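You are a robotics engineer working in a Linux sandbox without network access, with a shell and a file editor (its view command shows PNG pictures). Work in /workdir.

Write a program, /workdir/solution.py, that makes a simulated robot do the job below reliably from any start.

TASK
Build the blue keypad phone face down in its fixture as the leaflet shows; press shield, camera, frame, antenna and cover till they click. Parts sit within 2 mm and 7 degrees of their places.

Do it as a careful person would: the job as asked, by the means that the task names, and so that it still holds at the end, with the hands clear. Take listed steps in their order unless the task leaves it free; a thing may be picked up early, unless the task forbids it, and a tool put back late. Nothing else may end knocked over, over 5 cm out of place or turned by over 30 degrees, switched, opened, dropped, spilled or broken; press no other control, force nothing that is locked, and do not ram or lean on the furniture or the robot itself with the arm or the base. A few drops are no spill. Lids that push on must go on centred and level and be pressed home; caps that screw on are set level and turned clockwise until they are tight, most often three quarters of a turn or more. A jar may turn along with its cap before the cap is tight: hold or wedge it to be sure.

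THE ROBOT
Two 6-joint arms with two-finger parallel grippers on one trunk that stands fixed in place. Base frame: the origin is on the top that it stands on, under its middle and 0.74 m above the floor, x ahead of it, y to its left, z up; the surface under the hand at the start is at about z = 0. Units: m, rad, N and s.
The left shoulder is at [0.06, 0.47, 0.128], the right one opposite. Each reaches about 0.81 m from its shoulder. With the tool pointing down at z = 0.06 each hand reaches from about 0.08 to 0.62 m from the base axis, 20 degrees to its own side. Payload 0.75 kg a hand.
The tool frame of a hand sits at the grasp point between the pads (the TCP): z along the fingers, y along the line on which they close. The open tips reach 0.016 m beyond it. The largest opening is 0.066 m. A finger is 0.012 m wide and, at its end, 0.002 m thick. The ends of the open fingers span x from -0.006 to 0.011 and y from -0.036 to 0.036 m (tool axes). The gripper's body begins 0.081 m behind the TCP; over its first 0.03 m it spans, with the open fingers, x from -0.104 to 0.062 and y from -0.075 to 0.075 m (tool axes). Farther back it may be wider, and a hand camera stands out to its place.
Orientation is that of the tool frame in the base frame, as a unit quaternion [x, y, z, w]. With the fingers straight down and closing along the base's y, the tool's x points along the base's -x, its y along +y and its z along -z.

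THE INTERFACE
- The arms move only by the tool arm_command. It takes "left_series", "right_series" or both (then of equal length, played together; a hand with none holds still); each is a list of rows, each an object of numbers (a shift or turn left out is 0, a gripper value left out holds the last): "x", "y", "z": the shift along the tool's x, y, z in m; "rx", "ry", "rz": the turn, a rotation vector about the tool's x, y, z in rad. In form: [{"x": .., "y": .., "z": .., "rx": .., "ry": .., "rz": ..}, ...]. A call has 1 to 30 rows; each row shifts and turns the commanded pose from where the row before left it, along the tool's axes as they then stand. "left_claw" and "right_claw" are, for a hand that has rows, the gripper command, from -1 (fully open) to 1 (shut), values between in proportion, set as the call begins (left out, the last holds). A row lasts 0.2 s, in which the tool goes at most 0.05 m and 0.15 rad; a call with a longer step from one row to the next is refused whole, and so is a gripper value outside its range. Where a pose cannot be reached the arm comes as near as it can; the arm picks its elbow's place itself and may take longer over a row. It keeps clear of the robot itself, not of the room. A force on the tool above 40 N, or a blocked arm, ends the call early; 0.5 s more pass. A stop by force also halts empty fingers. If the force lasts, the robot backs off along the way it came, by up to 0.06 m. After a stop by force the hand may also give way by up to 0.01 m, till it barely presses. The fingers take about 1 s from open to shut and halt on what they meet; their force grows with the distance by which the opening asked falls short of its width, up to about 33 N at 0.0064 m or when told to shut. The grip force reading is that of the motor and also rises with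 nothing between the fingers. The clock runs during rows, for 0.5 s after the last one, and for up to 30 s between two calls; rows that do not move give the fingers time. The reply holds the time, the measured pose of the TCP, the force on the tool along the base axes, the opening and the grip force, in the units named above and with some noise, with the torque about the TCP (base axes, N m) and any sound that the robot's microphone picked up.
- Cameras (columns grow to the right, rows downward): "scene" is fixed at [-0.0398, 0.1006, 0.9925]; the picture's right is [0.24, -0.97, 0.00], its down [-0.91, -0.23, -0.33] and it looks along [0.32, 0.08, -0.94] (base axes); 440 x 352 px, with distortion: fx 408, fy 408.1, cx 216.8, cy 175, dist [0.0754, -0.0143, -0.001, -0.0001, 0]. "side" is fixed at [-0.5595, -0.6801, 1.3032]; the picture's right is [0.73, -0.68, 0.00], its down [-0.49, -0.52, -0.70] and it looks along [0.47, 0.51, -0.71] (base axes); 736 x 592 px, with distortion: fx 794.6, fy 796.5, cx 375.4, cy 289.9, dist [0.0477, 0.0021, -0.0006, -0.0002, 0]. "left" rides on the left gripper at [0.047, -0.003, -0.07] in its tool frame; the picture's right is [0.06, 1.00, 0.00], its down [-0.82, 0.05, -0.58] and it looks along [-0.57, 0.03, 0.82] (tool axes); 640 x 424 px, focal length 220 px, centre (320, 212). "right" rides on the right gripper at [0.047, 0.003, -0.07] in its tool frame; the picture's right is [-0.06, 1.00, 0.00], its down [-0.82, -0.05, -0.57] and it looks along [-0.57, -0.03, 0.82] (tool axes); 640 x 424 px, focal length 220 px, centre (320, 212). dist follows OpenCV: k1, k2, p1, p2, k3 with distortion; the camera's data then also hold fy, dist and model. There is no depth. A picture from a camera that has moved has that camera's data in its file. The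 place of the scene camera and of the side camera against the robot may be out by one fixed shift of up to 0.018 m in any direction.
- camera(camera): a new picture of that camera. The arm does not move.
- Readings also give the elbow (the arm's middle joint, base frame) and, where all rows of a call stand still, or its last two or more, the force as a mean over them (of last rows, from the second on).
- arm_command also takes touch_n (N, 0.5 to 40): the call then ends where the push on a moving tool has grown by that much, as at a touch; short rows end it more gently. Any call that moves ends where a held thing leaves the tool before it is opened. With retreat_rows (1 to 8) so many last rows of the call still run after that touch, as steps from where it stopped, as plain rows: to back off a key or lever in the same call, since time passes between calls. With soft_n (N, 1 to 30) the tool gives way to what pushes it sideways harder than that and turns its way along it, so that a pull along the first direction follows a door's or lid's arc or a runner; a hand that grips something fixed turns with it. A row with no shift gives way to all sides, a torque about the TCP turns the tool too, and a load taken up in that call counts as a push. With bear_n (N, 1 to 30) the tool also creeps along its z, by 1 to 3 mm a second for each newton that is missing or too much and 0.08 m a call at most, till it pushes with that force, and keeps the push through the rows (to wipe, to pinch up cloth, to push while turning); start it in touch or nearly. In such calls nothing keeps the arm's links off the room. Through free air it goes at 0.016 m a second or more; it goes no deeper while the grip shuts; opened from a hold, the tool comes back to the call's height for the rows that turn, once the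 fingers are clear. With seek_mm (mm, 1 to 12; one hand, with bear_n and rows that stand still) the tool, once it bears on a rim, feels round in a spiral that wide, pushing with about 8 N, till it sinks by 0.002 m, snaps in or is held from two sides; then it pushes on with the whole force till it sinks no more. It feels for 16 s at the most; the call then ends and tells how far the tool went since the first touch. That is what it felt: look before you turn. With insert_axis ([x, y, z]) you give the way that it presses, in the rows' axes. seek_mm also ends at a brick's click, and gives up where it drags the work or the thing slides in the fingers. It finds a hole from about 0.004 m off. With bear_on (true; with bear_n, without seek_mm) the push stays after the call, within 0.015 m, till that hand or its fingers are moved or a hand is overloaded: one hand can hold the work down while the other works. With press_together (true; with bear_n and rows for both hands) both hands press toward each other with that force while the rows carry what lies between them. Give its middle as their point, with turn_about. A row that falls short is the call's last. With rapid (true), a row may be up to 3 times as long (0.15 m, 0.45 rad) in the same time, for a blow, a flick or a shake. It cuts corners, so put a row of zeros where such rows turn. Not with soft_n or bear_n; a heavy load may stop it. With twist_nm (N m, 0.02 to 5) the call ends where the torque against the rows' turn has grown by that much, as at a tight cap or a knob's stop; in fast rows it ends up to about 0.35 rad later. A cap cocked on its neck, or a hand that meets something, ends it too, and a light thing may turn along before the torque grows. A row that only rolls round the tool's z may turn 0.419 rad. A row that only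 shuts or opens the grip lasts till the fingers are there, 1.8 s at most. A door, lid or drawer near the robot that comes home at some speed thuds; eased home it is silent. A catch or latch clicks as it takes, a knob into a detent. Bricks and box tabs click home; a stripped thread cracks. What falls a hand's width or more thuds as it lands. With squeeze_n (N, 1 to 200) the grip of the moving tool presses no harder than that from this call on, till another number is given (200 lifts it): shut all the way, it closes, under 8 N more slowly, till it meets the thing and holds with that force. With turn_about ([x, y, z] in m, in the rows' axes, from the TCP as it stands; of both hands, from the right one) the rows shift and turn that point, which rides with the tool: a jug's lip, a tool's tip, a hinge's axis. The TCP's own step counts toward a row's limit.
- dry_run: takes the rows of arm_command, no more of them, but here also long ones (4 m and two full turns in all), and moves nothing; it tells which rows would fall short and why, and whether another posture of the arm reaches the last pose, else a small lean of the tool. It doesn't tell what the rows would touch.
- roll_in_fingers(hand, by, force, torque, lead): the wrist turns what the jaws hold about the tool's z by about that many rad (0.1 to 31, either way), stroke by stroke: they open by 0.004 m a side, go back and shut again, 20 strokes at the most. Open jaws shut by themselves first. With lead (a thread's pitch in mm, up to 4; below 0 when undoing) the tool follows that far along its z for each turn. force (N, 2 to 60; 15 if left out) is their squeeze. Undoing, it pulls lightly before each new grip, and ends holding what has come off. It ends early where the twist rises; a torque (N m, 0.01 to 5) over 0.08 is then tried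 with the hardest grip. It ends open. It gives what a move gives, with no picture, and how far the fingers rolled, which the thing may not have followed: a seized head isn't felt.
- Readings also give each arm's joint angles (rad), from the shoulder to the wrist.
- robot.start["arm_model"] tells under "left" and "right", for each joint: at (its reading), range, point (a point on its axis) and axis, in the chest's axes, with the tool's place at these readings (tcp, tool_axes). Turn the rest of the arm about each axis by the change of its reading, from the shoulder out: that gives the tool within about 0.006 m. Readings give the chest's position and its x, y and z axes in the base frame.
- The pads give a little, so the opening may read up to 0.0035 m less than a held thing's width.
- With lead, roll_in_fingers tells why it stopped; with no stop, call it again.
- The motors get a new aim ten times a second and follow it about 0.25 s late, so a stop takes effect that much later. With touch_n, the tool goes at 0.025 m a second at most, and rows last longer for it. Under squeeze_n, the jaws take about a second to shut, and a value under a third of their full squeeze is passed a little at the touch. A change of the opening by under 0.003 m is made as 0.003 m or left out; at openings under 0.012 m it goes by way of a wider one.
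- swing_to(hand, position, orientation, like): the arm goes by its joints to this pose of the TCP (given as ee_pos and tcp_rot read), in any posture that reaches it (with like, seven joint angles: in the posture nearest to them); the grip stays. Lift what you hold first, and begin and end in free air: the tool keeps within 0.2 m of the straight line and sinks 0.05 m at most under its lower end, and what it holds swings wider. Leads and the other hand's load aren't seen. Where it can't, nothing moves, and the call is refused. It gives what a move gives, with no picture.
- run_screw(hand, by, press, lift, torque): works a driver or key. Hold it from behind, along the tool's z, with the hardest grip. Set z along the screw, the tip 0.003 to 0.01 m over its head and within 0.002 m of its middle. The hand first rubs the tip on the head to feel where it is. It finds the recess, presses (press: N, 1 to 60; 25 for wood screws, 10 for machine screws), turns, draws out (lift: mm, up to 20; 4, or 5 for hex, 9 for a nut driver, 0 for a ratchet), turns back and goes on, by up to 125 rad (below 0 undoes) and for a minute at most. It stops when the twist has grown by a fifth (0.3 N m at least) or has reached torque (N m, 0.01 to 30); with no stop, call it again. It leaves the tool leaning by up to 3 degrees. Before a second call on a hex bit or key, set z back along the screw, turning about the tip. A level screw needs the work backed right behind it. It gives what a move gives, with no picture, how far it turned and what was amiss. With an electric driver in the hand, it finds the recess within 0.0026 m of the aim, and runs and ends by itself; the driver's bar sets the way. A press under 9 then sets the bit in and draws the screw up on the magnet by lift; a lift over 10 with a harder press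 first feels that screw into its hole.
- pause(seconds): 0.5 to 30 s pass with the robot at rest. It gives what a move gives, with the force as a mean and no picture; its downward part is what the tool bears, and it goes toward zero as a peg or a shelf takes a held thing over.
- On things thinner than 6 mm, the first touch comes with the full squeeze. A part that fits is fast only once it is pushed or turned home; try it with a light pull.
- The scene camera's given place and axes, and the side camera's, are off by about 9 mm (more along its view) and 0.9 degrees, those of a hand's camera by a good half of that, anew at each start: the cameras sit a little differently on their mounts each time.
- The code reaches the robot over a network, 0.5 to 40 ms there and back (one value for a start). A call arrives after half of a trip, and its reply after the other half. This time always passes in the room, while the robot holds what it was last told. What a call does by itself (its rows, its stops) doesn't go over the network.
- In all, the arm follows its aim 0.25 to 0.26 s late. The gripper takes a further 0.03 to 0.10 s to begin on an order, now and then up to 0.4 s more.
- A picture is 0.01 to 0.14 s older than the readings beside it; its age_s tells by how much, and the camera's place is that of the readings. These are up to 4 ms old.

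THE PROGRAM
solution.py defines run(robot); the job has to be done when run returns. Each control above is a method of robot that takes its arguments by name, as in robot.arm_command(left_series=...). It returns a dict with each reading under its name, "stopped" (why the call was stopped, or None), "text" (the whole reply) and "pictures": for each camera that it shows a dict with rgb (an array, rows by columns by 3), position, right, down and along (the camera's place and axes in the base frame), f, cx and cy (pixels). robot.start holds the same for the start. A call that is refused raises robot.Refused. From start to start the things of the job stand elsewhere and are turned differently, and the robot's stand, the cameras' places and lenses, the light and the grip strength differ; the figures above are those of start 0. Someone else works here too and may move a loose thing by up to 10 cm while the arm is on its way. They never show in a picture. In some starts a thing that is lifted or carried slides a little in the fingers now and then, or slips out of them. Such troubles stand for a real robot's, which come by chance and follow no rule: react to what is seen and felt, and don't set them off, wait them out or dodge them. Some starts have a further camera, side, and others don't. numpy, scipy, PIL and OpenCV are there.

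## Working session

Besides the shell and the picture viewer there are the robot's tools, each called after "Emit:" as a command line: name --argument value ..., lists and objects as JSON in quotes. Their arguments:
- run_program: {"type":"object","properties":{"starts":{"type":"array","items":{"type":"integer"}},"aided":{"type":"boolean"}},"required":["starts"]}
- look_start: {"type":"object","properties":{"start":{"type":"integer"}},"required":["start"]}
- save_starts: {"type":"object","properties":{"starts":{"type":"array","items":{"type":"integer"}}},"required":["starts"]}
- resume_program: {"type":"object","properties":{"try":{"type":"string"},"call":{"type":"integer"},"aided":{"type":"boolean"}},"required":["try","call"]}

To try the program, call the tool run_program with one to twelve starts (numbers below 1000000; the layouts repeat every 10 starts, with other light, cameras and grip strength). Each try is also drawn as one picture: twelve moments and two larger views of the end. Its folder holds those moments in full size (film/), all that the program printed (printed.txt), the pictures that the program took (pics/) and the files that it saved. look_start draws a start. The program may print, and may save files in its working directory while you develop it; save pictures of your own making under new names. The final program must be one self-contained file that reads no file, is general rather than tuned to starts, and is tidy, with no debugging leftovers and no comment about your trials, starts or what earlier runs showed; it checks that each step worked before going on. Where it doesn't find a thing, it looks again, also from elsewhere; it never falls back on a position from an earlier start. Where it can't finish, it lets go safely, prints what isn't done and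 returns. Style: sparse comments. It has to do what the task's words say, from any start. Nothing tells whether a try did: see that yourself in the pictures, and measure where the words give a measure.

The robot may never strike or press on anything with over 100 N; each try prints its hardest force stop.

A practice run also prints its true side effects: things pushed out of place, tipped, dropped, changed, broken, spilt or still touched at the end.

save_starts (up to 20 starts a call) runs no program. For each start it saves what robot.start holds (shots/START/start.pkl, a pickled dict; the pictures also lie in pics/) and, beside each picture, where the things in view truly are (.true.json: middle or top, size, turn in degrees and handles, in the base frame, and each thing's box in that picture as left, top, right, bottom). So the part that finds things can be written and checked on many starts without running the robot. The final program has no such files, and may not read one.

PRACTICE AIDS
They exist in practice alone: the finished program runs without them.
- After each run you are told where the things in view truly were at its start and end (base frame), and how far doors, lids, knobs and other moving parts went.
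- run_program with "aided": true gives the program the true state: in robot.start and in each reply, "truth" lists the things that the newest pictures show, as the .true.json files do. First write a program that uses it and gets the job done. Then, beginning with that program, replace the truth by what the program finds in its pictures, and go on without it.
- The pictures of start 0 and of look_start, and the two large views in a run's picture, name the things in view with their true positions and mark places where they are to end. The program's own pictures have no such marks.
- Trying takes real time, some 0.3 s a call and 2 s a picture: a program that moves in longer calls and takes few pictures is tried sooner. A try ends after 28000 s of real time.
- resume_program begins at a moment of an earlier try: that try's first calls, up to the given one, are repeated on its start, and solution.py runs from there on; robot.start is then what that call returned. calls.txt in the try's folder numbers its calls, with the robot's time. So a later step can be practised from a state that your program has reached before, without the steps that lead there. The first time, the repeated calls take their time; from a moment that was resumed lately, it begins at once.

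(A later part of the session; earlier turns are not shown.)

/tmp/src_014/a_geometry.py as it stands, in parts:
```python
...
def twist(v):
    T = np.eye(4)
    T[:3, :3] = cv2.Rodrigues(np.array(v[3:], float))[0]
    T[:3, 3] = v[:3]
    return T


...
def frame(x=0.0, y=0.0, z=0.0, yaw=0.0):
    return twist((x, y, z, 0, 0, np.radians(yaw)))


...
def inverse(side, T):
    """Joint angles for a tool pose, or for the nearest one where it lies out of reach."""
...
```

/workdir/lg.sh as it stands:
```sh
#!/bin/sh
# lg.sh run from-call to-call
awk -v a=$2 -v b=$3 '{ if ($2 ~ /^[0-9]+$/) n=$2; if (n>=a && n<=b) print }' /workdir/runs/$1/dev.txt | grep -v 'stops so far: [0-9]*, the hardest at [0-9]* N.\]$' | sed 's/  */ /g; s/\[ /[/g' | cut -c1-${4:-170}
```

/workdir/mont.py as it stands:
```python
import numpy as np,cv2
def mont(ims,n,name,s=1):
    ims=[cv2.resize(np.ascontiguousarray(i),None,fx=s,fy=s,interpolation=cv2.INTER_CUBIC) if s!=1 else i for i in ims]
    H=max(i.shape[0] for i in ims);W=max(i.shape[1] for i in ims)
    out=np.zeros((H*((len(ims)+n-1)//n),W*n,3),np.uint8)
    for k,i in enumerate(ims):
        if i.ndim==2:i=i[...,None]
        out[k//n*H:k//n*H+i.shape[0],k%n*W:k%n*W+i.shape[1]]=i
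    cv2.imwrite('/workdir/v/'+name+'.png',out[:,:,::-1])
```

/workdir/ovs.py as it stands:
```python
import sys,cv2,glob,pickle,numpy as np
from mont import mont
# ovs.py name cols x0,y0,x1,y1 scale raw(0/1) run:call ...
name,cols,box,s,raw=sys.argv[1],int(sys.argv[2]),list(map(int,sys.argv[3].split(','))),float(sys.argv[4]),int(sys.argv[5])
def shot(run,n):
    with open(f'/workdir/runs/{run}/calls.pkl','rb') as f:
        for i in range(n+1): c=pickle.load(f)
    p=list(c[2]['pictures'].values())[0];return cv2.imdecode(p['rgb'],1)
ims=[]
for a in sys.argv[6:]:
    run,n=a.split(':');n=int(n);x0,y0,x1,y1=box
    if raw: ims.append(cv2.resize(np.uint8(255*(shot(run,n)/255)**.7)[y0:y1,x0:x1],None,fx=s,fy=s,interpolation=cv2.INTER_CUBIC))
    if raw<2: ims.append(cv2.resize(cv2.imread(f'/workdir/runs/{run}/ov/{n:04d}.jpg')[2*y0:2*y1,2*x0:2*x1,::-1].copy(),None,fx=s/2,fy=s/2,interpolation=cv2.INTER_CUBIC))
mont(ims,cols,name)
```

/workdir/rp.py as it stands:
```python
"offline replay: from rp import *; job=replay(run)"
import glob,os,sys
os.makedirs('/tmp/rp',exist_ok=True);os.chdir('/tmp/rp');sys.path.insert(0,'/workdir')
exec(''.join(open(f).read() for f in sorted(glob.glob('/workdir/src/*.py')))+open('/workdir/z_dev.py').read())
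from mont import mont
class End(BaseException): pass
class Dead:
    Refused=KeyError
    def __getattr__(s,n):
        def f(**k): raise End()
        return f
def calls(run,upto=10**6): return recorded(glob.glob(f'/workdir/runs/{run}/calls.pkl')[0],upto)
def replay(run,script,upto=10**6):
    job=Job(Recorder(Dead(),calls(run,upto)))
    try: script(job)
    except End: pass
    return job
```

```bash
cd /workdir; ./lg.sh 020_start2 160 240 200
```

```text
 go 160 t=223 True [260. -390. 140.] [-1.16 2.31 -0.04 0.43 -0.85 0.01]
 grip 161 22.0 ->21.8 0.1
 go 162 t=229 True [158.99 -66.06 40.3 ] [-4.65 1.26 -5.68 0.22 1.06 -0.18]
 look 163 l stands 0.65/166 microp 0.77/44 earpie 0.95/41 camera 0.96/6 ringer 0.86/102
 tips->part [4.22 -1.85 -20.71 -0.18 -0.93 -0.2 ] seat->part [298.47 -150.27 2.63 0.29 0.37 15.89] open 21.8 F [-0.2 0.4 1.3] true [0.17 -3.57 -0.6 ] -74.0 0
 settle 165 True 2 [0.1 0.23 0.44 0.01 0.2 0.01] F [1.9 -10. -0.8] sag [-0.63 -6.14 -14.42 14. 3.62 -1.05]
 look 166 l stands 0.66/191 microp 0.77/50 earpie 0.95/53 ringer 0.79/67
 tips->part [-2.05 0.14 -9.99 -0. 0.06 0.29] seat->part [298.51 -150.19 2.65 0.24 0.42 16.19] open 21.8 F [1.9 -10. -0.8] true [0.07 -3.52 -0.59] -74.0 0
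 settle 168 True 2 [0.73 0.52 0.05 0.1 0.09 0.05] F [0.9 -9.1 -1. ] sag [-1.93 -12.84 -3.13 17.7 -2.13 -3. ]
 grip 169 0 ->11.3 12.6
 go 170 t=238 True [160.45 -67.84 35.83] [-0.59 -0.6 1.38 -0.12 -0.22 -0.04]
 look 171 l stands 0.70/145 microp 0.74/33 earpie 0.96/53 ringer 0.86/110
 tips->part [-2.49 0.02 -2.16 0. 0.36 0.02] seat->part [298.08 -150.04 23.71 0.03 0.28 16.3 ] open 11.3 F [0.5 -0.3 -2.9] true [0.87 -3.04 0.36] -74.0 0
PLACE 171 t=238 ['left', 'microphone']
 go 172 t=242 True [303.94 233.11 25.14] [0.17 2.33 4.16 -0.05 -0.73 0.53]
 look 173 l fixt 0.65/463 stands 0.63/56 front 0.66/232 displa 0.79/81 key sh 0.82/109 microp 0.59/39 antenn 0.79/42
 tips->part [-2.48 0.01 -2.23 -0.06 0.48 0.07] seat->part [0.01 1.84 17.52 -0.17 -0.6 0.68] open 11.3 F [0.1 -0.6 1.8] true [6.19 -5.66 0.03] -89.0 1
 settle 177 True 4 [-0.19 0.21 -0.65 0.04 -0.03 0.08] F [3. -3.7 -0.7] sag [1.39 -5.12 2.14 11.31 -2.55 -4.92]
 look 178 l fixt 0.62/519 stands 0.73/60 front 0.59/216 displa 0.81/108 key sh 0.89/123 microp 0.59/34 antenn 0.80/39
 tips->part [-2.3 -0.02 -1. 0.05 -4.96 -0.09] seat->part [0.05 -0.31 3.86 0.09 -5.58 -0.12] open 11.3 F [3. -3.7 -0.7] true [5.35 -5.49 -1.36] -90.0 1
 settle 179 True 1 [0.43 0.11 -0.6 -0.15 -0.01 -0.2 ] F [2.1 -3.7 0.3] sag [1.39 -5.12 2.14 11.31 -2.55 -4.92]
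 look 180 l fixt 0.58/435 stands 0.96/15 front 0.50/230 displa 0.74/122 key sh 0.90/121 microp 0.64/32 antenn 0.84/34
 tips->part [-2.29 -0.03 -0.88 0.06 -6.13 -0.09] seat->part [0.21 -0.4 3.7 -0.26 -1.2 -0.19] open 11.3 F [2.1 -3.7 0.3] true [5.44 -5.36 -1.21] -90.0 5
 settle 182 True 2 [-0.32 -0.46 -0.13 -0.15 0.23 0.22] F [1.2 -4.1 -0.6] sag [-1.24 -6.87 3.15 11.85 -4.05 -4.31]
 look 183 l fixt 0.60/426 stands 0.96/16 front 0.50/238 displa 0.74/125 key sh 0.91/118 microp 0.56/30 antenn 0.73/15
 tips->part [-2.37 -0.04 -0.94 0.05 -6.03 -0.05] seat->part [-0.77 -0.97 4.41 -0.22 0.32 0.26] open 11.3 F [1.2 -4.1 -0.6] true [6.03 -5.32 -1.92] -90.0 6
 settle 184 True 1 [-0.03 -0.11 0.16 -0.13 0.09 0.17] F [3.1 -3.4 -1.3] sag [-1.24 -6.87 3.15 11.85 -4.05 -4.31]
 look 185 l fixt 0.59/405 stands 0.97/17 front 0.48/240 displa 0.80/123 key sh 0.91/121 microp 0.64/28 antenn 0.70/16
 tips->part [-2.33 -0.05 -0.87 0.05 -6.65 -0.04] seat->part [-0.38 -0.71 4.82 -0.14 -0.46 0.22] open 11.3 F [3.1 -3.4 -1.3] true [5.75 -5.95 -1.33] -90.0 6
 go 186 t=257 True [304.04 233.15 12.92] [-0.68 1.8 1.19 0.03 -0.04 0.19]
 release [-0.53 1.79 4.06 0.05 -0.04 0.19] F [-3. 3.1 2. ]
 grip 187 14.6 ->14.0 0.0
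 go 188 t=259 True [305.94 233.42 36.28] [0.42 -0.24 -0.3 -0.17 -0.3 0.03]
SEATED 188 t=259 ['microphone']
 go 189 t=262 True [319.75 220.45 43.08] [0.35 1.16 -0.26 0.05 -0.18 0.07]
 grip 190 66 ->65.5 0.1
 go 192 t=265 True [301.58 213.84 43.08] [-2.91 1.04 -0.26 -0.1 0.24 -0.12]
 look 193 l fixt 0.49/472 stands 0.81/74 front 0.71/373 displa 0.67/160 key sh 0.91/335 microp 0.67/71 batter 0.89/61 antenn 0.86/51
 tips->part [-16.19 -2.06 -34.89 -17.88 -3.41 -18.77] seat->part [0.12 -0.03 -0.02 0. 0.01 0.01] open 65.5 F [0.9 0.6 1.3] true [5.9 -5.39 0.55] -90.0 0
INSTALL 193 t=265 ['earpiece']
PICK 193 t=265 ['left', 'earpiece']
 grip 194 26.0 ->25.7 0.0
 go 195 t=271 True [220.28 -31.28 40.35] [-3.36 -1.05 -9.01 0.08 1.01 -0.38]
 look 196 l stands 0.87/150 earpie 0.84/39 shield 0.76/89 camera 0.95/22 ringer 0.88/63 antenn 0.77/57
 tips->part [6.29 0.99 -17.99 -0.03 -1.1 0.17] seat->part [148.86 -87.89 3.08 0.2 0.27 13.04] open 25.7 F [-1.6 4.2 0.6] true [1.26 -4.56 -0.51] -77.0 0
 settle 198 True 2 [0.04 0.59 0.26 0.15 0.16 0.14] F [1.7 -7.9 0.2] sag [-0.94 -15.91 4.26 13.58 -7.07 -3.05]
 look 199 l stands 0.83/177 earpie 0.89/40 shield 0.76/84 camera 0.96/20 ringer 0.83/57 antenn 0.69/33
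 tips->part [2.47 -0.55 -10.11 -0.08 0.06 -0.17] seat->part [148.86 -87.91 3.08 0.2 0.27 12.99] open 25.7 F [1.7 -7.9 0.2] true [1.29 -4.55 -0.5 ] -77.0 0
 settle 201 True 2 [0.1 -0.82 0.38 0.15 0.15 -0.09] F [1.6 -7.9 -0.7] sag [1.44 -12.19 -2.55 13.3 -0.92 -1.59]
 grip 202 0 ->15.2 11.8
 go 203 t=280 True [219.97 -31.25 36.05] [0.85 0.1 0.62 -0.13 0.17 0.04]
 look 204 l stands 0.87/193 earpie 0.87/32 shield 0.75/71 camera 0.96/21 ringer 0.90/97 antenn 0.83/128
 tips->part [2.63 0.08 -2.44 0.24 0.2 0.03] seat->part [149.79 -88.05 23.91 0.06 0.57 12.89] open 15.2 F [-0.8 -1. -1.3] true [1.35 -3.69 -0.33] -77.0 0
PLACE 204 t=280 ['left', 'earpiece']
 go 205 t=283 True [306.01 119.51 25.72] [0.04 1.65 -0.08 0.22 -0.61 0.12]
 look 206 l fixt 0.70/255 stands 0.79/37 front 0.73/337 displa 0.68/328 key sh 0.85/68 earpie 0.67/29 motor 0.90/10 batter 0.94/54 antenn 0.84/47
 tips->part [2.68 0.1 -2.45 0.24 0.28 0.02] seat->part [-0.27 1.11 13.55 0.25 -0.54 0.28] open 15.2 F [-0.2 0.2 1.3] true [3.71 -5.18 -0.33] -90.0 1
 settle 213 True 7 [0.74 -0.33 0.06 0.25 -0.04 -0.03] F [1.8 -5.2 -1.1] sag [1.5 -12.33 4.19 13.29 -6.63 -3.4 ]
 look 214 l fixt 0.67/261 stands 0.90/36 front 0.71/333 displa 0.67/363 key sh 0.59/59 earpie 0.55/25 motor 0.87/13 batter 0.92/47 antenn 0.83/46
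 tips->part [2.7 0.1 -2.44 0.22 0.29 0.04] seat->part [0.52 -1. 3.5 0.22 -0.11 0.05] open 15.2 F [1.8 -5.2 -1.1] true [3.81 -5.32 -0.27] -90.0 0
 settle 215 True 1 [0.36 -0.31 -0.74 -0.06 -0.05 0.17] F [3.3 -4.7 -2.3] sag [1.5 -12.33 4.19 13.29 -6.63 -3.4 ]
 look 216 l fixt 0.65/259 stands 0.90/37 front 0.73/350 displa 0.66/355 key sh 0.59/66 earpie 0.57/29 motor 0.88/15 batter 0.91/52 antenn 0.83/49
 tips->part [2.69 0.1 -2.47 0.19 0.34 0.07] seat->part [0.17 -0.66 2.63 -0.05 0.01 0.1 ] open 15.2 F [3.3 -4.7 -2.3] true [3.46 -5.66 0.6 ] -90.0 0
 go 217 t=298 True [306.06 119.55 13.16] [0.51 -0.81 0.99 -0.14 -0.32 0. ]
 release [0.52 -0.81 1.96 -0.14 -0.32 0. ] F [-1.1 -0.3 4.9]
 grip 218 18.6 ->18.3 0.7
 go 219 t=301 True [304.79 119.05 36.09] [0.75 0.38 0.69 0.09 -0.06 -0.05]
SEATED 219 t=301 ['earpiece']
 go 220 t=303 True [322.29 102.15 44.65] [1.15 0.13 0.96 0.12 -0.35 -0.33]
 grip 221 66 ->65.9 0.1
 go 223 t=306 True [303.32 95.24 44.65] [-0.88 0.72 -1.9 0.02 0.26 -0.31]
 look 224 l fixt 0.59/408 stands 0.82/54 front 0.59/356 displa 0.77/303 earpie 0.65/94 motor 0.69/16 ringer 0.88/42 batter 0.87/78 antenn 0.84/81
 tips->part [-18.23 -2.82 -32.98 -25.86 1.89 -19.41] seat->part [0.23 -1.46 1.03 -8.75 4.01 0.12] open 65.9 F [0.4 -0.8 1.8] true [4.14 -5.63 -0.88] -90.0 10
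# not seated
PICK 224 t=306 ['left', 'earpiece']
 grip 225 26.0 ->26.1 0.1
 go 226 t=312 True [305.11 118.71 37.81] [-0.4 -0.31 -1.15 -0.31 -0.13 0.31]
 look 227 l fixt 0.69/259 stands 0.92/60 front 0.77/348 displa 0.78/292 key sh 0.88/81 earpie 0.67/37 motor 0.92/15 ringer 0.93/29 batter 0.87/77 antenn 0.79/73
 tips->part [4.04 4.44 -25.44 0.01 0.35 -0.21] seat->part [0.09 -1.41 1.02 -8.94 4.06 0.33] open 26.1 F [-0.8 0.9 -0.2] true [4.07 -5.77 -0.87] -90.0 10
 settle 228 True 1 [1.04 0.15 0.19 -0.11 -0.1 -0.07] F [4. -5.4 -0.4] sag [3.76 -12.54 1.02 11.07 -2.3 0.42]
 look 229 l fixt 0.70/274 stands 0.84/70 front 0.76/351 displa 0.74/344 key sh 0.68/104 earpie 0.53/39 motor 0.91/18 ringer 0.95/27 batter 0.93/60 antenn 0.80/82
 tips->part [2.26 1.82 -9.52 0.08 -0.05 0.13] seat->part [0.08 -1.49 1.04 -9.05 4.05 0.39] open 26.1 F [4. -5.4 -0.4] true [4.1 -5.77 -0.87] -90.0 10
 settle 235 False 6 [-0.03 0.78 3.66 0.35 -0.14 0.14] F [0.7 -1.6 9.3] sag [6.67 3.47 7.96 12.66 -12.07 -1.17]
 go 236 t=324 True [306.5 118.66 15.98] [-0.13 0.11 0.52 -0.01 -0. 0.08]
 grip 237 0 ->0.0 17.1
 grip 238 20.0 ->19.9 0.2
# the fingers did not close on the earpiece
SEEK 238 t=327 ['earpiece']
 go 239 t=329 True [310.37 101.76 56.07] [-1.07 -1.05 -8.53 -0.12 0.9 -0.34]
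 grip 240 66 ->65.5 0.0
```

```bash
cd /workdir; python -W ignore sm.py 020_start3; python -W ignore sm.py 020_start4; cat > t29.py <<'E'
from rp import *
import re
# joint-level view of the last descent before each release
def cmds(run):
    it=calls(run);s=next(it);C={}
    def rd(r,n):
        T=frame(*np.multiply(r[n+'_ee_pos'],1000));T[:3,:3]=Rotation.from_quat(r[n+'_tcp_rot']).as_matrix();return T
    for n in('left','right'):C[n]=rd(s,n)
    out=[None]
    for name,k,r in it:
        for n in('left','right'):
            if name=='arm_command' and n+'_series' in k:
                for w in k[n+'_series']:
                    C[n]=C[n]@twist([w.get(a,0)*(1000 if len(a)==1 else 1) for a in('x','y','z','rx','ry','rz')])
                if r['stopped'] or 'out of reach' in r['text']: C[n]=rd(r,n)
        out.append((name,k,{n:(inverse(1 if n=='left' else -1,C[n]),inverse(1 if n=='left' else -1,rd(r,n)) if n+'_ee_pos' in r else None) for n in C}))
    return out
if __name__=='__main__':
  for run in sys.argv[1:]:
    o=cmds(run);L=open(f'/workdir/runs/{run}/dev.txt').read().splitlines();part=None
    for i,l in enumerate(L):
        if l.startswith('PLACE'): part=l.split("'")[1][0]+' '+l.split("'")[3][:6]
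        if l.startswith('  release') and part[0]=='l':
            g=[x for x in L[i-3:i] if x.startswith('  go')][-1];n=int(g.split()[1]);m=n-1
            while o[m][0]!='arm_command': m-=1
            (c0,r0),(c1,r1),(c2,r2)=o[m][2]['left'],o[n][2]['left'],o[n+1][2]['left']
            f=lambda v:' '.join('%5.1f'%x for x in v*1000)
            print(run[-1],'%-8s'%part,'lag0',f(c0-r0),'| dc',f(c1-c0),'| dr',f(r1-r0),'| kick',f(r2-r1),'|',re.findall(r'\[([^\]]*)\]',l)[0].split()[:3])
E
python -W ignore t29.py 020_start1 020_start2 020_start4 020_start7
```

```text
== 020_start3 The phone is built.
END 581 cpu 81
front  35 | PICK 2+2 m58,61,54 g[-35.2 -2.6] | PLAC 2 m51,51 r[-0.2 0.3 0.4] F7 | SEAT  m68 [0 0.3 0.2 0 0 0.1] T[1.2 -1.9 0.1]
displa 62 | PICK 1+2 m50,53,55 g[0.1 -1.6] | PLAC 2 m72,67 r[0.2 -0.1 0.1] F2 | SEAT  m76 [-0.1 -0.3 -0.2 -0.2 0.1 -0.1] T[1.2 -2.0 0.7]
key sh 85 | PICK 1+2 m77,72,75 g[0.5 -2.5] | PLAC  m ##the key sheet slipped out of the fingers | SEEK@96 0.79(227 ##confirm True 0.87 [225.8 30.7 11.6] -96 lean 13 true [226. 28. 5.] -97.0 13 | PICK 1+1 m77,78,77 g[1.1 -2.7] | PLAC 2+1+1 m83,77,80,77 r[0.2 0.8 1.9] F9 | SEAT  m89 [-0.5 0.4 0 -0.3 0.1 -0.2] T[1.7 -2.0 0.6]
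microp 130 | PICK 1+2 m53,48,65 g[-2.8 -2.3] | PLAC 5 m54,66 r[-0.1 0.3 1.4] F4 | SEAT  m67 [-0.4 0.1 0 0 0 0] T[1.2 -1.8 1.0]
earpie 156 | PICK 2+2 m73,69,61 g[2.1 -1.2] | PLAC 2 m71,56 r[-0.7 0.4 2.6] F4 | SEAT  m63 [-0.1 -0.3 -0.1 -0.8 9.5 -0.5] T[0.9 -2.9 0.9]
main b 180 | PICK 2+3 m69,73,69 g[-8.8 1.3] | PLAC 3 m69,68 r[-0.6 0.1 2.8] F2 | SEAT  m68 [-0.2 0.1 0.4 0.2 0.1 0.1] T[0.9 -1.8 0.3]
shield 207 | PICK 2+3 m66,68,73 g[1.0 -0.8] | PLAC 2 m74,73 r[-0.6 -0.4 -0.1] F4 | SEAT  m82 [-0.3 -0.5 0.1 0 0.1 -0.2] T[0.4 -2.1 1.1] | PRES 2 m73 19N
camera 242 | PICKr 2+2 m58,63,39 g[1.1 -2.8] | PLACr 2 m20,29 | PICK  m41 g[3.2 -29.2] ##the camera is not where it was | SEEK@266 0.66(232 ##confirm True 0.77 [230.5 48.4 12.2] -113 lean 0 true [230. 47. 13.] -114.0 0 | PICK 1+1 m52,40,47 g[-0.1 -3.5] | PLAC 2 m60,46 r[-0.1 0.3 0.1] F4 | SEAT  m60 [-0.2 0 0 0 0 0] T[-0.1 -1.9 1.3] | PRES 1 m34 13N
inner  303 | PICK 2+1 m68,65,66 g[-0.6 -2.7] | PLAC 2 m65,61 r[0.5 0.7 -0.3] F2 | SEAT  m75 [0.3 0.3 -0.5 0.1 0.1 -0.1] T[0.5 -2.1 -0.3] | PRES 1 m58 25N
torch 335 | PICKr 1+2 m72,75,64 g[-0.2 -2.8] | PLACr 2 m59,62 | PICK 1+2 m78,77,57 g[0 -1.9] | PLAC 2 m61,67 r[-0.6 0.2 0.1] F4 | SEAT  m85 [-0.1 0.1 0 0 0 0.2] T[0.5 -2.6 0.2]
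motor 378 | PICKr 2+1 m54,48,46 g[0.4 -3.1] | PLACr 2 m36,31 SLID[-1.5 0 -3.0 -2.4 -0.1] | PICK 1+1 m71,72,66 g[-0.8 -3.0] | PLAC 3 m66,63 r[-0.3 0.6 0.5] F4 | SEAT  m71 [0.2 0.2 0 0 0 0] T[0.7 -2.3 0.2]
ringer 421 | PICK 1+4 m68,70,67 g[0.4 -3.7] | PLAC 2 m68,64 r[0.1 -0.1 -0.3] F2 | SEAT  m81 [-0.3 -0.3 0 0 0 0] T[0.6 -1.7 0.2]
batter 446 | PICKr 2+2 m73,70,73 g[0 -2.7] | PLACr 2 m73,73 | PICK 2+1 m84,79,69 g[-0.8 -2.3] | PLAC 3 m65,64 r[0.1 0.5 -0.1] F4 | SEAT  m86 [0.4 0.2 -0.3 0 0.1 -0.1] T[0.9 -2.9 0.5]
antenn 491 | PICKr 2+1 m69,65,60 g[-0.5 -2.7] | PLACr 2 m56,51 | PICK 2+1 m64,65,66 g[0.3 -2.4] | PLAC 2 m64,47 r[0 -0.1 -0.3] F3 | SEAT  m69 [-0.1 -0.1 0.2 0 0 -0.5] T[1.4 -1.8 0.2] | PRES 2 m59 7N
back c 542 | PICK 2+2 m69,77,59 g[-1.7 -6.2] | PLAC 3+1 m75,76,82 SLID[-0.3 0 -8.7 0.4 0.9] r[0.3 0.1 -0.1] F4 | SEAT  m73 [-0.1 0.1 0 -0.2 0 0.1] T[1.0 -2.3 0] | PRES 1 m74 19N
== 020_start4 The phone is built.
END 711 cpu 90
front  38 | PICK 2+1 m61,61,54 g[0 -3.5] | PLAC 1 m52,53 r[0.1 0.6 0.1] F4 | SEAT  m71 [0.2 0.5 0.1 -0.1 0 0] T[3.4 -0.5 0.1]
displa 61 | PICK 1+2 m57,55,57 g[0 -1.6] | PLAC 2 m71,70 r[-0.7 0.1 -0.2] F4 | SEAT  m87 [-0.3 0.1 0 -0.3 0 0] T[3.3 0.2 0.5]
key sh 84 | PICKr 1+1 m89,84,82 g[-0.8 -3.3] | PLACr 2 m79,78 | PICK 2+1 m78,73,70 g[-0.5 -3.1] | PLAC 1+1+4+1 m75,80,79,79,79 r[-0.7 0.8 1.9] F7 | SEAT  m92 [-2.2 0.3 0.6 -0.3 0.8 -0.9] T[2.8 -0.2 -0.3] ##not seated | PICK 1+2 m90,84,79 g[-0.1 -3.0] | PLAC 1+2+1+1 m81,81,79,79,79 r[0 -0.7 2.9] F12 | SEAT  m92 [0.2 0.7 0.1 -0.3 0.1 -0.1] T[3.3 0.1 0.1]
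microp 161 | PICKr 1+3 m67,56,55 g[-0.1 -1.7] | PLACr 1 m42,33 | PICK 3+1 m72,74,81 g[-0.8 -2.3] | PLAC 2+2+1+1 m60,54,63,50,35 SLID[-0.5 0 -0.3 -0.4 -14.0] r[-0.2 0.5 3.9] F10 | SEAT  m65 [0 0 0.1 0 0 0.2] T[2.8 0.1 0.5]
earpie 212 | PICK 1+1 m88,89,91 g[3.0 -1.6] | PLAC 1 m76,54 r[0.1 0 2.7] F9 | SEAT  m62 [0.3 -0.3 0 0 0 -0.2] T[2.3 0.1 0.3]
main b 233 | PICK 1+2 m71,69,75 g[-9.0 0.8] | PLAC 3 m67,63 r[-0.6 0 2.1] F2 | SEAT  m72 [-0.2 -0.3 0.4 0 0.1 -0.1] T[3.4 -0.4 -0.2]
shield 257 | PICKr 1+2 m65,70,72 g[0.8 -0.9] | PLACr 2 m72,71 | PICK 2+1 m69,64,73 g[0.4 -1.1] | PLAC 1+1+2 m73,71,69,69 r[0.1 0.6 0.1] F5 | SEAT  m90 [0 -0.2 0.2 0 0.1 0] T[2.7 0.5 0.4] | PRES 3 m80 25N
camera 316 | PICKr 2+1 m74,68,59 g[0.6 -3.3] | PLACr 2 m42,34 | PICK 1+4 m70,75,73 g[1.5 -3.2] | PLAC 3+1 m64,49,50 r[-0.3 0.5 0.1] F2 | SEAT  m56 [-0.1 0 0.1 0 0 -0.1] T[2.5 0.2 0.3] | PRES 1 m41 7N
inner  371 | PICK 2+1 m65,63,64 g[-0.2 -2.5] | PLAC 3 m59,58 r[1.2 0.9 1.4] F3 | SEAT  m80 [-0.2 0.1 -0.5 0 0.1 0.3] T[3.0 -0.5 -1.0] | PRES 1 m61 19N
torch 403 | PICKr 2+3 m85,80,68 g[0.4 -2.9] | PLACr 2 m75,76 | PICK 1+2 m82,73,65 g[1.3 -2.9] | PLAC 2 m67,68 r[-0.2 -0.2 0.9] F4 | SEAT  m82 [0 0 0 0 0 0.4] T[3.1 -0.6 -0.4]
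motor 448 | PICKr 1+3 m67,61,60 g[0.7 0.2] | PLACr 2+1 m63,45,32 SLID[-1.4 0 -1.1 -3.7 -0.1] | PICK 1+2 m80,79,72 g[0.9 -1.4] | PLAC 3 m65,73 r[-1.1 0.6 1.3] F5 | SEAT  m83 [0 0 0 0 0 0] T[3.0 -0.4 -0.3]
ringer 495 | PICKr 2+1 m86,83,83 g[-0.2 -2.1] | PLACr 2 m66,65 | PICK 1+3 m84,79,85 g[-0.2 -3.2] | PLAC 2 m64,61 r[0 0 0.5] F2 | SEAT  m85 [-0.2 0 0.1 0 0 0] T[2.7 -0.4 -0.3]
batter 539 | PICKr 2+1 m81,87,88 g[-0.1 -2.6] | PLACr 2 m82,80 | PICK 2+1 m80,76,73 g[-0.2 -2.3] | PLAC 2 m64,67 r[0.8 0.4 1.1] F6 | SEAT  m86 [1.6 -0.2 0.6 0.1 -0.6 0.1] T[3.3 0.5 -0.8] ##not seated | PICK 1+2 m86,83,74 g[0.1 -1.6] | PLAC 2 m79,79 r[-0.4 -0.1 0.2] F4 | SEAT  m87 [0 -0.4 -0.1 0.1 0.2 0] T[2.6 -0.1 0]
antenn 605 | PICKr 2+3 m77,74,69 g[0.8 -2.6] | PLACr 2 m54,53 | PICK 1+2 m75,74,81 g[0.3 -3.0] | PLAC 2 m65,56 r[0.9 1.4 0.7] F1 | SEAT  m78 [0 0.3 0.2 0 0 0.2] T[3.9 0.4 -0.1] | PRES 2 m68 13N
back c 659 | PICK 2+1 m77,71,69 g[0.5 -2.6] | PLAC 3 m69,80 r[0.4 0.3 0] F3 | SEAT  m76 [0 0.1 0.1 0.2 -0.2 -0.1] T[2.9 0.9 -0.5] | PRES 2+1 m81,63 37N
1 l front  lag0  -2.3 -18.7  11.6   6.1 -11.9  -0.1 | dc   1.4  35.1   6.3  -1.5 -20.4  12.1 | dr   0.1   9.8   8.5   0.8 -22.4   5.5 | kick   0.4   2.6   0.7  -2.1   0.7   5.8 | ['-0.09', '0.15', '0.07']
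1 l displa lag0  -3.7 -20.2  12.8  11.0 -15.0  -8.2 | dc  -0.8  26.1   8.9   2.3 -17.7  -3.9 | dr  -0.3   1.2  11.0   4.3 -26.4  -4.0 | kick  -1.0   5.0   0.1   1.0   3.0  -1.6 | ['1.51', '0.18', '1.22']
2 l front  lag0  -3.3 -21.5  12.2  14.0 -11.9  -9.0 | dc  -0.6  34.3   7.1   0.6 -20.9  -1.3 | dr   0.7   7.4  12.6  -2.9 -27.9   3.5 | kick  -0.3   4.1   1.6   2.8  -3.9  -2.0 | ['-0.35', '-0.14', '0.14']
2 l displa lag0  -5.7 -21.3   7.3  18.2  -3.8 -12.9 | dc  -0.5  27.1   8.0   1.6 -15.6  -2.2 | dr  -3.9   5.3   3.0   7.9  -8.7 -11.4 | kick  -0.9   0.4   0.1   0.1  -0.5  -0.9 | ['0.12', '-0.05', '0.2']
2 l key sh lag0  -6.4 -18.1  10.7  17.9  -6.2 -15.3 | dc  10.0  24.1   6.7 -11.0 -12.9  13.0 | dr   0.5   0.2   8.0  -0.1 -11.1   0.5 | kick   2.0   1.1  -1.5  -1.9  -0.9   1.2 | ['-0.19', '0.24', '1.32']
2 l microp lag0  -5.0 -18.5  13.3  14.8  -9.7 -11.3 | dc  12.3  29.4 -19.7 -16.2   7.4  18.8 | dr  -0.2   6.5  -5.6  -9.5   3.4   5.3 | kick   0.4   0.6  -1.3   0.1   0.7   0.3 | ['-0.53', '1.79', '4.06']
2 l earpie lag0  -2.9 -27.4  11.8  15.8  -6.6 -11.0 | dc   0.2  26.2   4.5  -0.1  -9.0   0.0 | dr  -0.6  -2.1   6.4   4.3  -8.7  -5.9 | kick  -0.4   1.6  -2.3   2.9   4.5  -1.8 | ['0.52', '-0.81', '1.96']
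4 l front  lag0  -3.8 -17.2  10.7  -0.1  -8.3  -2.1 | dc  -0.4  34.0   7.1   2.0 -20.6  -1.2 | dr  -0.3  10.5   6.2   2.1 -18.9   1.4 | kick  -0.3   1.0   1.3  -0.3  -4.3  -0.1 | ['0.05', '0.62', '0.05']
4 l displa lag0  -5.1 -18.3   9.7   2.1  -3.7  -8.9 | dc  -0.5  27.0   8.6   1.8 -18.3  -2.7 | dr   0.2   1.6  10.2  -0.6 -15.7   0.3 | kick  -1.8   0.7   0.6   2.1  -3.5  -1.6 | ['-0.66', '0.1', '-0.24']
4 l key sh lag0  -7.8 -12.1   5.9   1.6   0.7 -10.4 | dc   0.3  26.9   4.3  -9.2 -10.7   0.7 | dr  -2.6   3.6   1.1  -1.4  -3.2  -9.8 | kick   2.9   0.7   2.0  -7.5  -5.1   3.5 | ['-0.65', '0.85', '1.9']
4 l key sh lag0  -7.5 -11.2   5.9   5.8  -2.2 -11.2 | dc   0.1  26.4   4.4  -0.1 -10.5  -0.4 | dr  -0.2   0.4   3.7   2.1  -5.5  -3.7 | kick   0.3  -1.0   1.4   7.4  -8.9  -4.5 | ['0.04', '-0.65', '2.92']
4 l microp lag0  -7.2 -10.7   7.9   3.5  -4.9  -4.6 | dc  -1.2  23.8   2.7   2.2  -8.1  12.0 | dr  -1.5  -1.4   5.1   0.6 -11.7   6.4 | kick  -1.9  -0.0  -0.9   1.7  -1.5   0.1 | ['-0.19', '0.54', '3.92']
4 l earpie lag0  -5.6 -20.0   9.5   7.2  -5.5  -6.4 | dc   0.4  26.4   0.9  -0.5  -4.1   0.3 | dr  -0.9  -2.0   4.6   1.4  -6.9  -3.0 | kick  -5.7  -0.1  -0.3  -2.2  -9.3  -0.3 | ['0.15', '-0.01', '2.7']
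4 l main b lag0  -2.8 -11.1   1.9   3.3  -0.9  -2.5 | dc   9.6  26.6   2.5 -10.8  -7.7  12.9 | dr   3.9   5.5   5.6  -7.3 -10.3   8.0 | kick   0.1   0.3   0.8  -0.3  -3.1   0.2 | ['-0.6', '0.03', '2.13']
4 l shield lag0  -6.8 -12.3  -1.0   9.0   4.2 -10.7 | dc  -0.8  28.6   6.1   1.8 -13.6  -2.7 | dr  -3.2   4.3   7.1   4.3 -15.9  -5.7 | kick  -2.8   2.1  -0.2   5.3  -0.4  -8.7 | ['0.06', '0.62', '0.07']
4 l camera lag0  -3.1 -14.0  -2.1   6.5   7.0  -8.6 | dc   0.6  29.7   6.1  -9.8 -13.8  11.6 | dr  -0.1   8.6   1.6  -4.1  -7.5   3.4 | kick   0.1   0.4   1.0  -0.5  -3.3   0.3 | ['-0.28', '0.5', '0.05']
4 l inner  lag0  -2.8 -12.3  -2.3   4.8   6.8  -3.5 | dc  -0.3  33.9   7.4   0.0 -20.7  -0.4 | dr  -1.7   9.3   5.2   4.3 -20.9  -7.1 | kick   0.8   7.8  -0.0  -3.2   4.6   2.6 | ['1.25', '0.87', '1.38']
4 l torch  lag0  -4.2 -13.2  -6.0   9.4   8.3  -6.8 | dc   0.0  30.0   5.4  -0.2 -11.7  -0.4 | dr  -2.1   4.5   3.8   4.6  -9.0  -4.4 | kick  -0.2   1.9   1.0   0.0  -2.9  -0.2 | ['-0.17', '-0.16', '0.87']
4 l motor  lag0   0.1 -14.9  -0.7   2.6   4.6  -2.7 | dc   0.2  26.9   5.2  -9.3 -10.1  11.0 | dr  -0.9   3.6   4.5  -4.3  -5.6   1.2 | kick  -1.7  -0.0  -0.7  -0.6  -3.3   0.1 | ['-1.13', '0.58', '1.31']
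4 l ringer lag0  -4.4 -12.5  -4.6  10.6   7.9 -11.9 | dc  -0.5  28.8   6.6   0.7 -14.9  -1.0 | dr  -3.7   9.1   3.2   5.8  -9.1  -8.3 | kick   0.2   0.4   0.5  -0.4  -2.9   0.4 | ['0.02', '0.01', '0.47']
4 l batter lag0  -2.8 -12.5  -1.3   4.8   6.8  -5.6 | dc  -0.0  30.0   5.1   0.4 -14.3   0.7 | dr  -0.7   4.4   6.6   1.6 -17.2  -1.5 | kick  -0.6   7.3   0.5   1.2   2.2  -1.3 | ['0.8', '0.43', '1.1']
4 l batter lag0  -7.1 -14.4   0.4   9.9   4.0 -12.2 | dc  -1.6  28.2   7.7   3.3 -17.2  -3.3 | dr  -6.2   2.7  11.0  10.4 -19.3 -12.7 | kick  -1.4   0.6   1.5  -0.1  -2.1   0.1 | ['-0.39', '-0.14', '0.22']
4 l antenn lag0  -2.3 -10.2  -3.1   1.0   6.8  -4.4 | dc  11.6  35.3 -17.7 -15.8  -3.6  17.4 | dr   5.4  15.3  -6.5 -15.0  -2.8  11.4 | kick  -0.1   2.1  -1.8  -2.5   1.7   1.4 | ['0.92', '1.41', '0.74']
4 l back c lag0  -3.1 -16.3   1.5   6.3   1.1  -7.3 | dc  -0.6  34.7   9.5   0.5 -22.4  -0.8 | dr  -0.2   9.2  12.7  -0.5 -27.9  -3.1 | kick  -4.5   3.4   0.2   0.6   0.4  -2.0 | ['0.44', '0.29', '-0.04']
7 l front  lag0  -3.5 -22.6  11.6   6.0 -10.4  -6.1 | dc  -0.4  35.2   6.5   1.5 -18.3  -2.0 | dr   1.1   2.8   9.8  -2.1 -18.5   0.5 | kick  -0.7   8.3   1.6   0.4  -5.9  -0.4 | ['0.34', '0.15', '2.37']
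7 l displa lag0  -3.9 -22.6  10.7  14.4  -8.8  -5.4 | dc  -1.4  28.4   6.6   3.4 -15.3  -3.5 | dr  -2.8   4.6   6.8   9.2 -12.9  -8.5 | kick  -1.4  -1.1   6.3   1.4  -9.6  -3.3 | ['-0.08', '-0.97', '0.42']
7 l key sh lag0  -3.6 -20.5  12.2   5.6  -6.6  -4.3 | dc   9.5  24.1   5.5 -12.6 -11.9  13.7 | dr   3.4  -0.2   2.9  -8.1  -4.5  10.6 | kick   4.0  -0.8   1.4  -7.8  -2.7   0.8 | ['0.29', '0.21', '1.83']
7 l microp lag0  -5.3 -13.9   8.8  12.2  -6.9  -8.1 | dc   8.8  25.2   2.4 -11.4  -5.7  12.7 | dr  -0.9   1.7   3.0   2.4  -4.9  -6.5 | kick  -1.3   0.1  -0.9  -0.1  -1.2   1.6 | ['-0.44', '-0.35', '2.19']
7 l earpie lag0  -7.4 -22.4  15.3  14.5 -16.5 -10.7 | dc  -0.1  28.7   4.9   1.3 -11.8  -0.7 | dr  -3.0   2.3   5.9  10.3 -11.5 -10.4 | kick  -3.7   0.2  -0.1  -0.1  -2.0   0.7 | ['-0.17', '-0.16', '1.8']
7 l main b lag0  -5.7 -17.5   7.4  10.6  -6.3 -10.2 | dc   0.1  26.4   1.8  -0.6  -6.4   0.3 | dr  -0.2   4.1   0.9   0.6  -1.2  -3.2 | kick  -0.4   1.5   0.4   0.4   0.1  -1.9 | ['-0.66', '-0.21', '3.01']
7 l shield lag0  -1.1 -20.9  11.9   5.6 -10.5   1.7 | dc  -1.0  30.2   3.9   1.1 -11.5  -2.0 | dr   0.1   4.0   9.3   1.3 -15.6   0.4 | kick  -0.0   0.4   1.7   0.3  -0.1  -0.1 | ['-0.48', '-0.87', '-0.08']
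7 l camera lag0  -4.2 -21.3  13.8   6.6 -14.8  -0.7 | dc   0.7  28.7   9.3  -9.6 -17.4   1.2 | dr  -0.7   1.2  16.2  -7.5 -26.6   0.2 | kick   1.0   0.1   0.6  -2.5  -0.3   2.4 | ['-1.28', '1.06', '0.58']
```

```bash
cd /workdir; cat x2.py; cat t28.py; for r in 018_start5 019_start5; do echo $r; tail -30 runs/$r/printed.txt | cut -c1-200; done; tail -50 runs/019_start5/dev.txt | cut -c1-200
```

```text
def run(robot):
    R=Recorder(robot);job=Job(R);a=job.left;job.right.travel(PARK['right'],200)
    np.set_printoptions(precision=1)
    G=frame(310,170,70,-90);a.travel(G);a.settle(G,0.5,3)
    out=np.array([250,-300,0])/390.5;B=np.array([out,np.cross((0,0,1),out),(0,0,1)])
    def series(name,f,n=14):
        P=[];t=R.t
        for k in range(n):
            f(k);P.append(B@((a.reading@TIP)[:3,3]-G[:3,3]))
        P=np.array(P);say('#',name,'dt %.2f'%((R.t-t)/n),'\n# rad',P[:,0],'\n# tan',P[:,1],'\n# z',P[:,2])
    series('zero rows',lambda k:a.send([{}]))
    series('pause',lambda k:a.note(R.pause(seconds=0.7)))
    series('picture',lambda k:a.picture(),5)
    series('5 rows',lambda k:a.send([{}]*5))
    series('claw',lambda k:a.send([{}],squeeze_n=14,left_claw=0.3*(k%2)))
    series('touch rows',lambda k:a.send([{}],touch_n=30))
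    series('soft rows',lambda k:a.send([{}],soft_n=30))
    series('rapid rows',lambda k:a.send([{}],rapid=True))
from ds import *
# pictures right after the drop / move events
ims=[]
for run,ns in(('017_start7',[-2,-1]),('017_start2',[-1]),('017_start3',[-1])):
    D=looks(run);K=sorted(D)
    for n in ns: ims.append(np.uint8(255*(D[K[n]]['shot']['rgb']/255)**.7))
mont(ims,2,'a')
C=list(calls('017_start2'));print(C[-1][2]['text']);print(C[-1][1])
C=list(calls('017_start3'));print(C[-1][2]['text'][:400])
018_start5
019_start5
  go 1 t=4 True [ 260. -390.  140.] [-1.35  2.23 -0.18  1.05 -1.4   0.  ]
  go 2 t=8 True [310. 170.  70.] [-0.1 -0.4 -1.2  0.   0.2  0.2]
  settle 4 True 2 [ 0.3  0.4  0.5  0.1 -0.1  0.2] F [ 2.8 -3.   0.5] sag [-2.3 -8.5  0.6 11.3  1.4 -7.4]
# zero rows dt 0.72 
# rad [ 0.4  0.4  0.3  0.2  0.2  0.1  0.1 -0.1 -0.  -0.  -0.  -0.1 -0.2 -0.2] 
# tan [0.1 0.1 0.2 0.1 0.1 0.2 0.2 0.2 0.4 0.4 0.4 0.5 0.4 0.4] 
# z [0.5 0.5 0.5 0.5 0.4 0.4 0.4 0.4 0.4 0.4 0.4 0.4 0.4 0.4]
# pause dt 1.21 
# rad [-0.2 -0.3 -0.3 -0.4 -0.4 -0.5 -0.5 -0.5 -0.7 -0.7 -0.7 -0.7 -0.8 -0.8] 
# tan [0.4 0.5 0.5 0.6 0.6 0.6 0.6 0.6 0.5 0.5 0.5 0.5 0.5 0.5] 
# z [0.4 0.5 0.5 0.5 0.5 0.5 0.6 0.6 0.8 0.9 0.9 0.9 1.  1. ]
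# picture dt 0.00 
# rad [-0.8 -0.8 -0.8 -0.8 -0.8] 
# tan [0.5 0.5 0.5 0.5 0.5] 
# z [1. 1. 1. 1. 1.]
# 5 rows dt 1.54 
# rad [-0.8 -0.8 -0.9 -0.8 -0.8 -0.8 -0.8 -0.8 -0.7 -0.7 -0.7 -0.7 -0.7 -0.7] 
# tan [0.5 0.5 0.6 0.7 0.7 0.7 0.7 0.7 0.8 0.8 0.8 0.8 0.9 0.9] 
# z [1.  1.1 1.1 1.2 1.2 1.2 1.3 1.3 1.3 1.3 1.3 1.4 1.4 1.4]
# claw dt 1.11 
# rad [-1.7 -0.3 -1.7 -0.5 -1.4 -0.3 -1.5 -1.5 -1.1 -1.7 -1.1 -1.4 -0.6 -1.1] 
# tan [1.2 0.8 1.3 0.9 1.3 0.8 1.3 0.3 1.2 0.7 0.6 0.8 0.7 0.8] 
# z [1.8 1.5 1.9 1.7 1.7 2.  1.7 1.9 1.9 2.  2.  2.1 2.3 2.3]
# touch rows dt 0.72 
# rad [-1.1 -1.1 -1.  -0.9 -0.9 -0.9 -0.8 -0.8 -0.8 -0.7 -0.7 -0.7 -0.7 -0.6] 
# tan [0.9 0.9 0.9 0.9 0.9 0.9 0.9 0.9 0.9 1.  1.  1.  1.  1. ] 
# z [2.4 2.4 2.4 2.5 2.5 2.5 2.5 2.6 2.6 2.6 2.6 2.6 2.7 2.7]
# soft rows dt 0.71 
# rad [-0.6 -0.6 -0.6 -0.6 -0.5 -0.5 -0.5 -0.5 -0.5 -0.5 -0.3 -0.3 -0.3 -0.3] 
# tan [1.  1.  1.  1.  1.1 1.1 1.1 1.1 1.1 1.  1.  1.  1.  1. ] 
# z [2.7 2.7 2.7 2.7 2.7 2.8 2.8 2.8 2.8 2.8 2.8 2.8 2.8 2.8]
# rapid rows dt 0.73 
# rad [-0.3 -0.3 -0.3 -0.3 -0.2 -0.2 -0.2 -0.2 -0.2 -0.2 -0.2 -0.2 -0.2 -0.2] 
# tan [1.  1.  1.  1.1 1.2 1.2 1.2 1.2 1.2 1.2 1.2 1.2 1.2 1.2] 
# z [2.8 2.8 2.8 2.6 2.6 2.6 2.6 2.6 2.6 2.6 2.6 2.6 2.6 2.6]
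```

```bash
cd /workdir; python ovs.py a 4 230,60,410,220 2.6 1 020_start1:82 020_start1:84 020_start2:222 020_start2:224; ./lg.sh 020_start7 316 333 160 | grep -v '^ go'; grep -n -B1 -A1 'not seated' runs/020_start4/dev.txt | cut -c1-220
```

```text
 look 316 l stands 0.72/176 camera 0.68/39 ringer 0.86/90 antenn 0.65/9
 tips->part [1.1 0.01 -4.67 -0.14 1.86 0.17] seat->part [167.53 -129.93 15.49 0.03 1.77 -0.17] open 11.2 F [-0.4 -0.4 -2.8] true [12.48 4.42 2.86] -90.0 0
PLACE 316 t=437 ['left', 'camera']
 look 318 l fixt 0.74/208 stands 0.96/26 front 0.78/258 main b 0.52/250 shield 0.77/131 camera 0.57/38 ringer 0.96/31 batter 0.80/21
 tips->part [1.24 0.02 -5.16 -0.22 2.31 0.22] seat->part [-1.42 -0.87 14.9 0.02 0.19 0.16] open 11.2 F [0. -0.4 1.4] true [11.45 5.22 2.36] -90.0 2
 settle 320 True 2 [-0.24 -0.3 1. -0.38 -0.04 -0.26] F [2.7 -4.8 -1.5] sag [-2.94 -8.75 3.17 9.48 -6.02 -6.57]
 look 321 l fixt 0.73/212 stands 0.96/27 front 0.79/280 main b 0.48/264 shield 0.76/148 camera 0.31/37 ringer 0.96/33 batter 0.81/26
 tips->part [1.21 0.02 -5.15 -0.25 2.39 0.23] seat->part [-0.01 -0.18 4.89 -0.46 0.07 -0.24] open 11.2 F [2.7 -4.8 -1.5] true [10.81 5.59 2.37] -90.0 2
 release [-1.28 1.06 0.58 0.11 -0.19 -0.41] F [0.5 0.1 1.2]
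 grip 323 14.6 ->14.2 0.1
SEATED 324 t=448 ['camera']
 grip 326 66 ->66.0 0.0
 look 329 l fixt 0.71/342 stands 0.80/58 front 0.61/290 main b 0.74/212 shield 0.91/115 camera 0.61/123 ringer 0.90/47 batter 0.87/81 antenn 0.84/54
 tips->part [-21.58 -0.79 -41.25 -16.23 2.36 -25.5 ] seat->part [-2.76 0.81 0.68 0.62 6.61 -4.41] open 66.0 F [0.9 -1.4 1.4] true [10.79 3.76 -0.51] -96.0 8
# not seated
PICK 329 t=453 ['left', 'camera']
 grip 330 22.0 ->22.1 0.0
 look 332 l fixt 0.74/212 stands 0.80/68 front 0.78/245 main b 0.59/237 shield 0.79/101 camera 0.39/46 ringer 0.95/38 batter 0.84/33
 tips->part [4.82 -2.82 -33.98 -0.01 0.32 -0.2 ] seat->part [-2.48 0.62 0.64 0.76 6.9 -4.29] open 22.1 F [0.2 -1.3 2.2] true [11. 4.01 -0.49] -96.0 8
# the camera is not where it was
SEEK 332 t=459 ['camera']
181-      tips->part [-17.61  -3.15 -55.18 -18.58  -2.27 -20.75] seat->part [-2.24  0.27  0.59 -0.32  0.85 -0.92] open 57.2 F [ 1.8 -4.5 -1.4] true [ 2.84 -0.25 -0.31] -91.0 3
182:# not seated
183-PICK 133 t=187 ['left', 'key sheet']
--
767-      tips->part [-13.02  -3.49 -57.09 -18.01  -3.81 -19.81] seat->part [ 1.64 -0.17  0.61  0.05 -0.57  0.07] open 66.0 F [ 3.3 -3.6 -0.1] true [ 3.34  0.49 -0.81] -90.0 3
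768:# not seated
769-PICK 582 t=794 ['left', 'battery']
```

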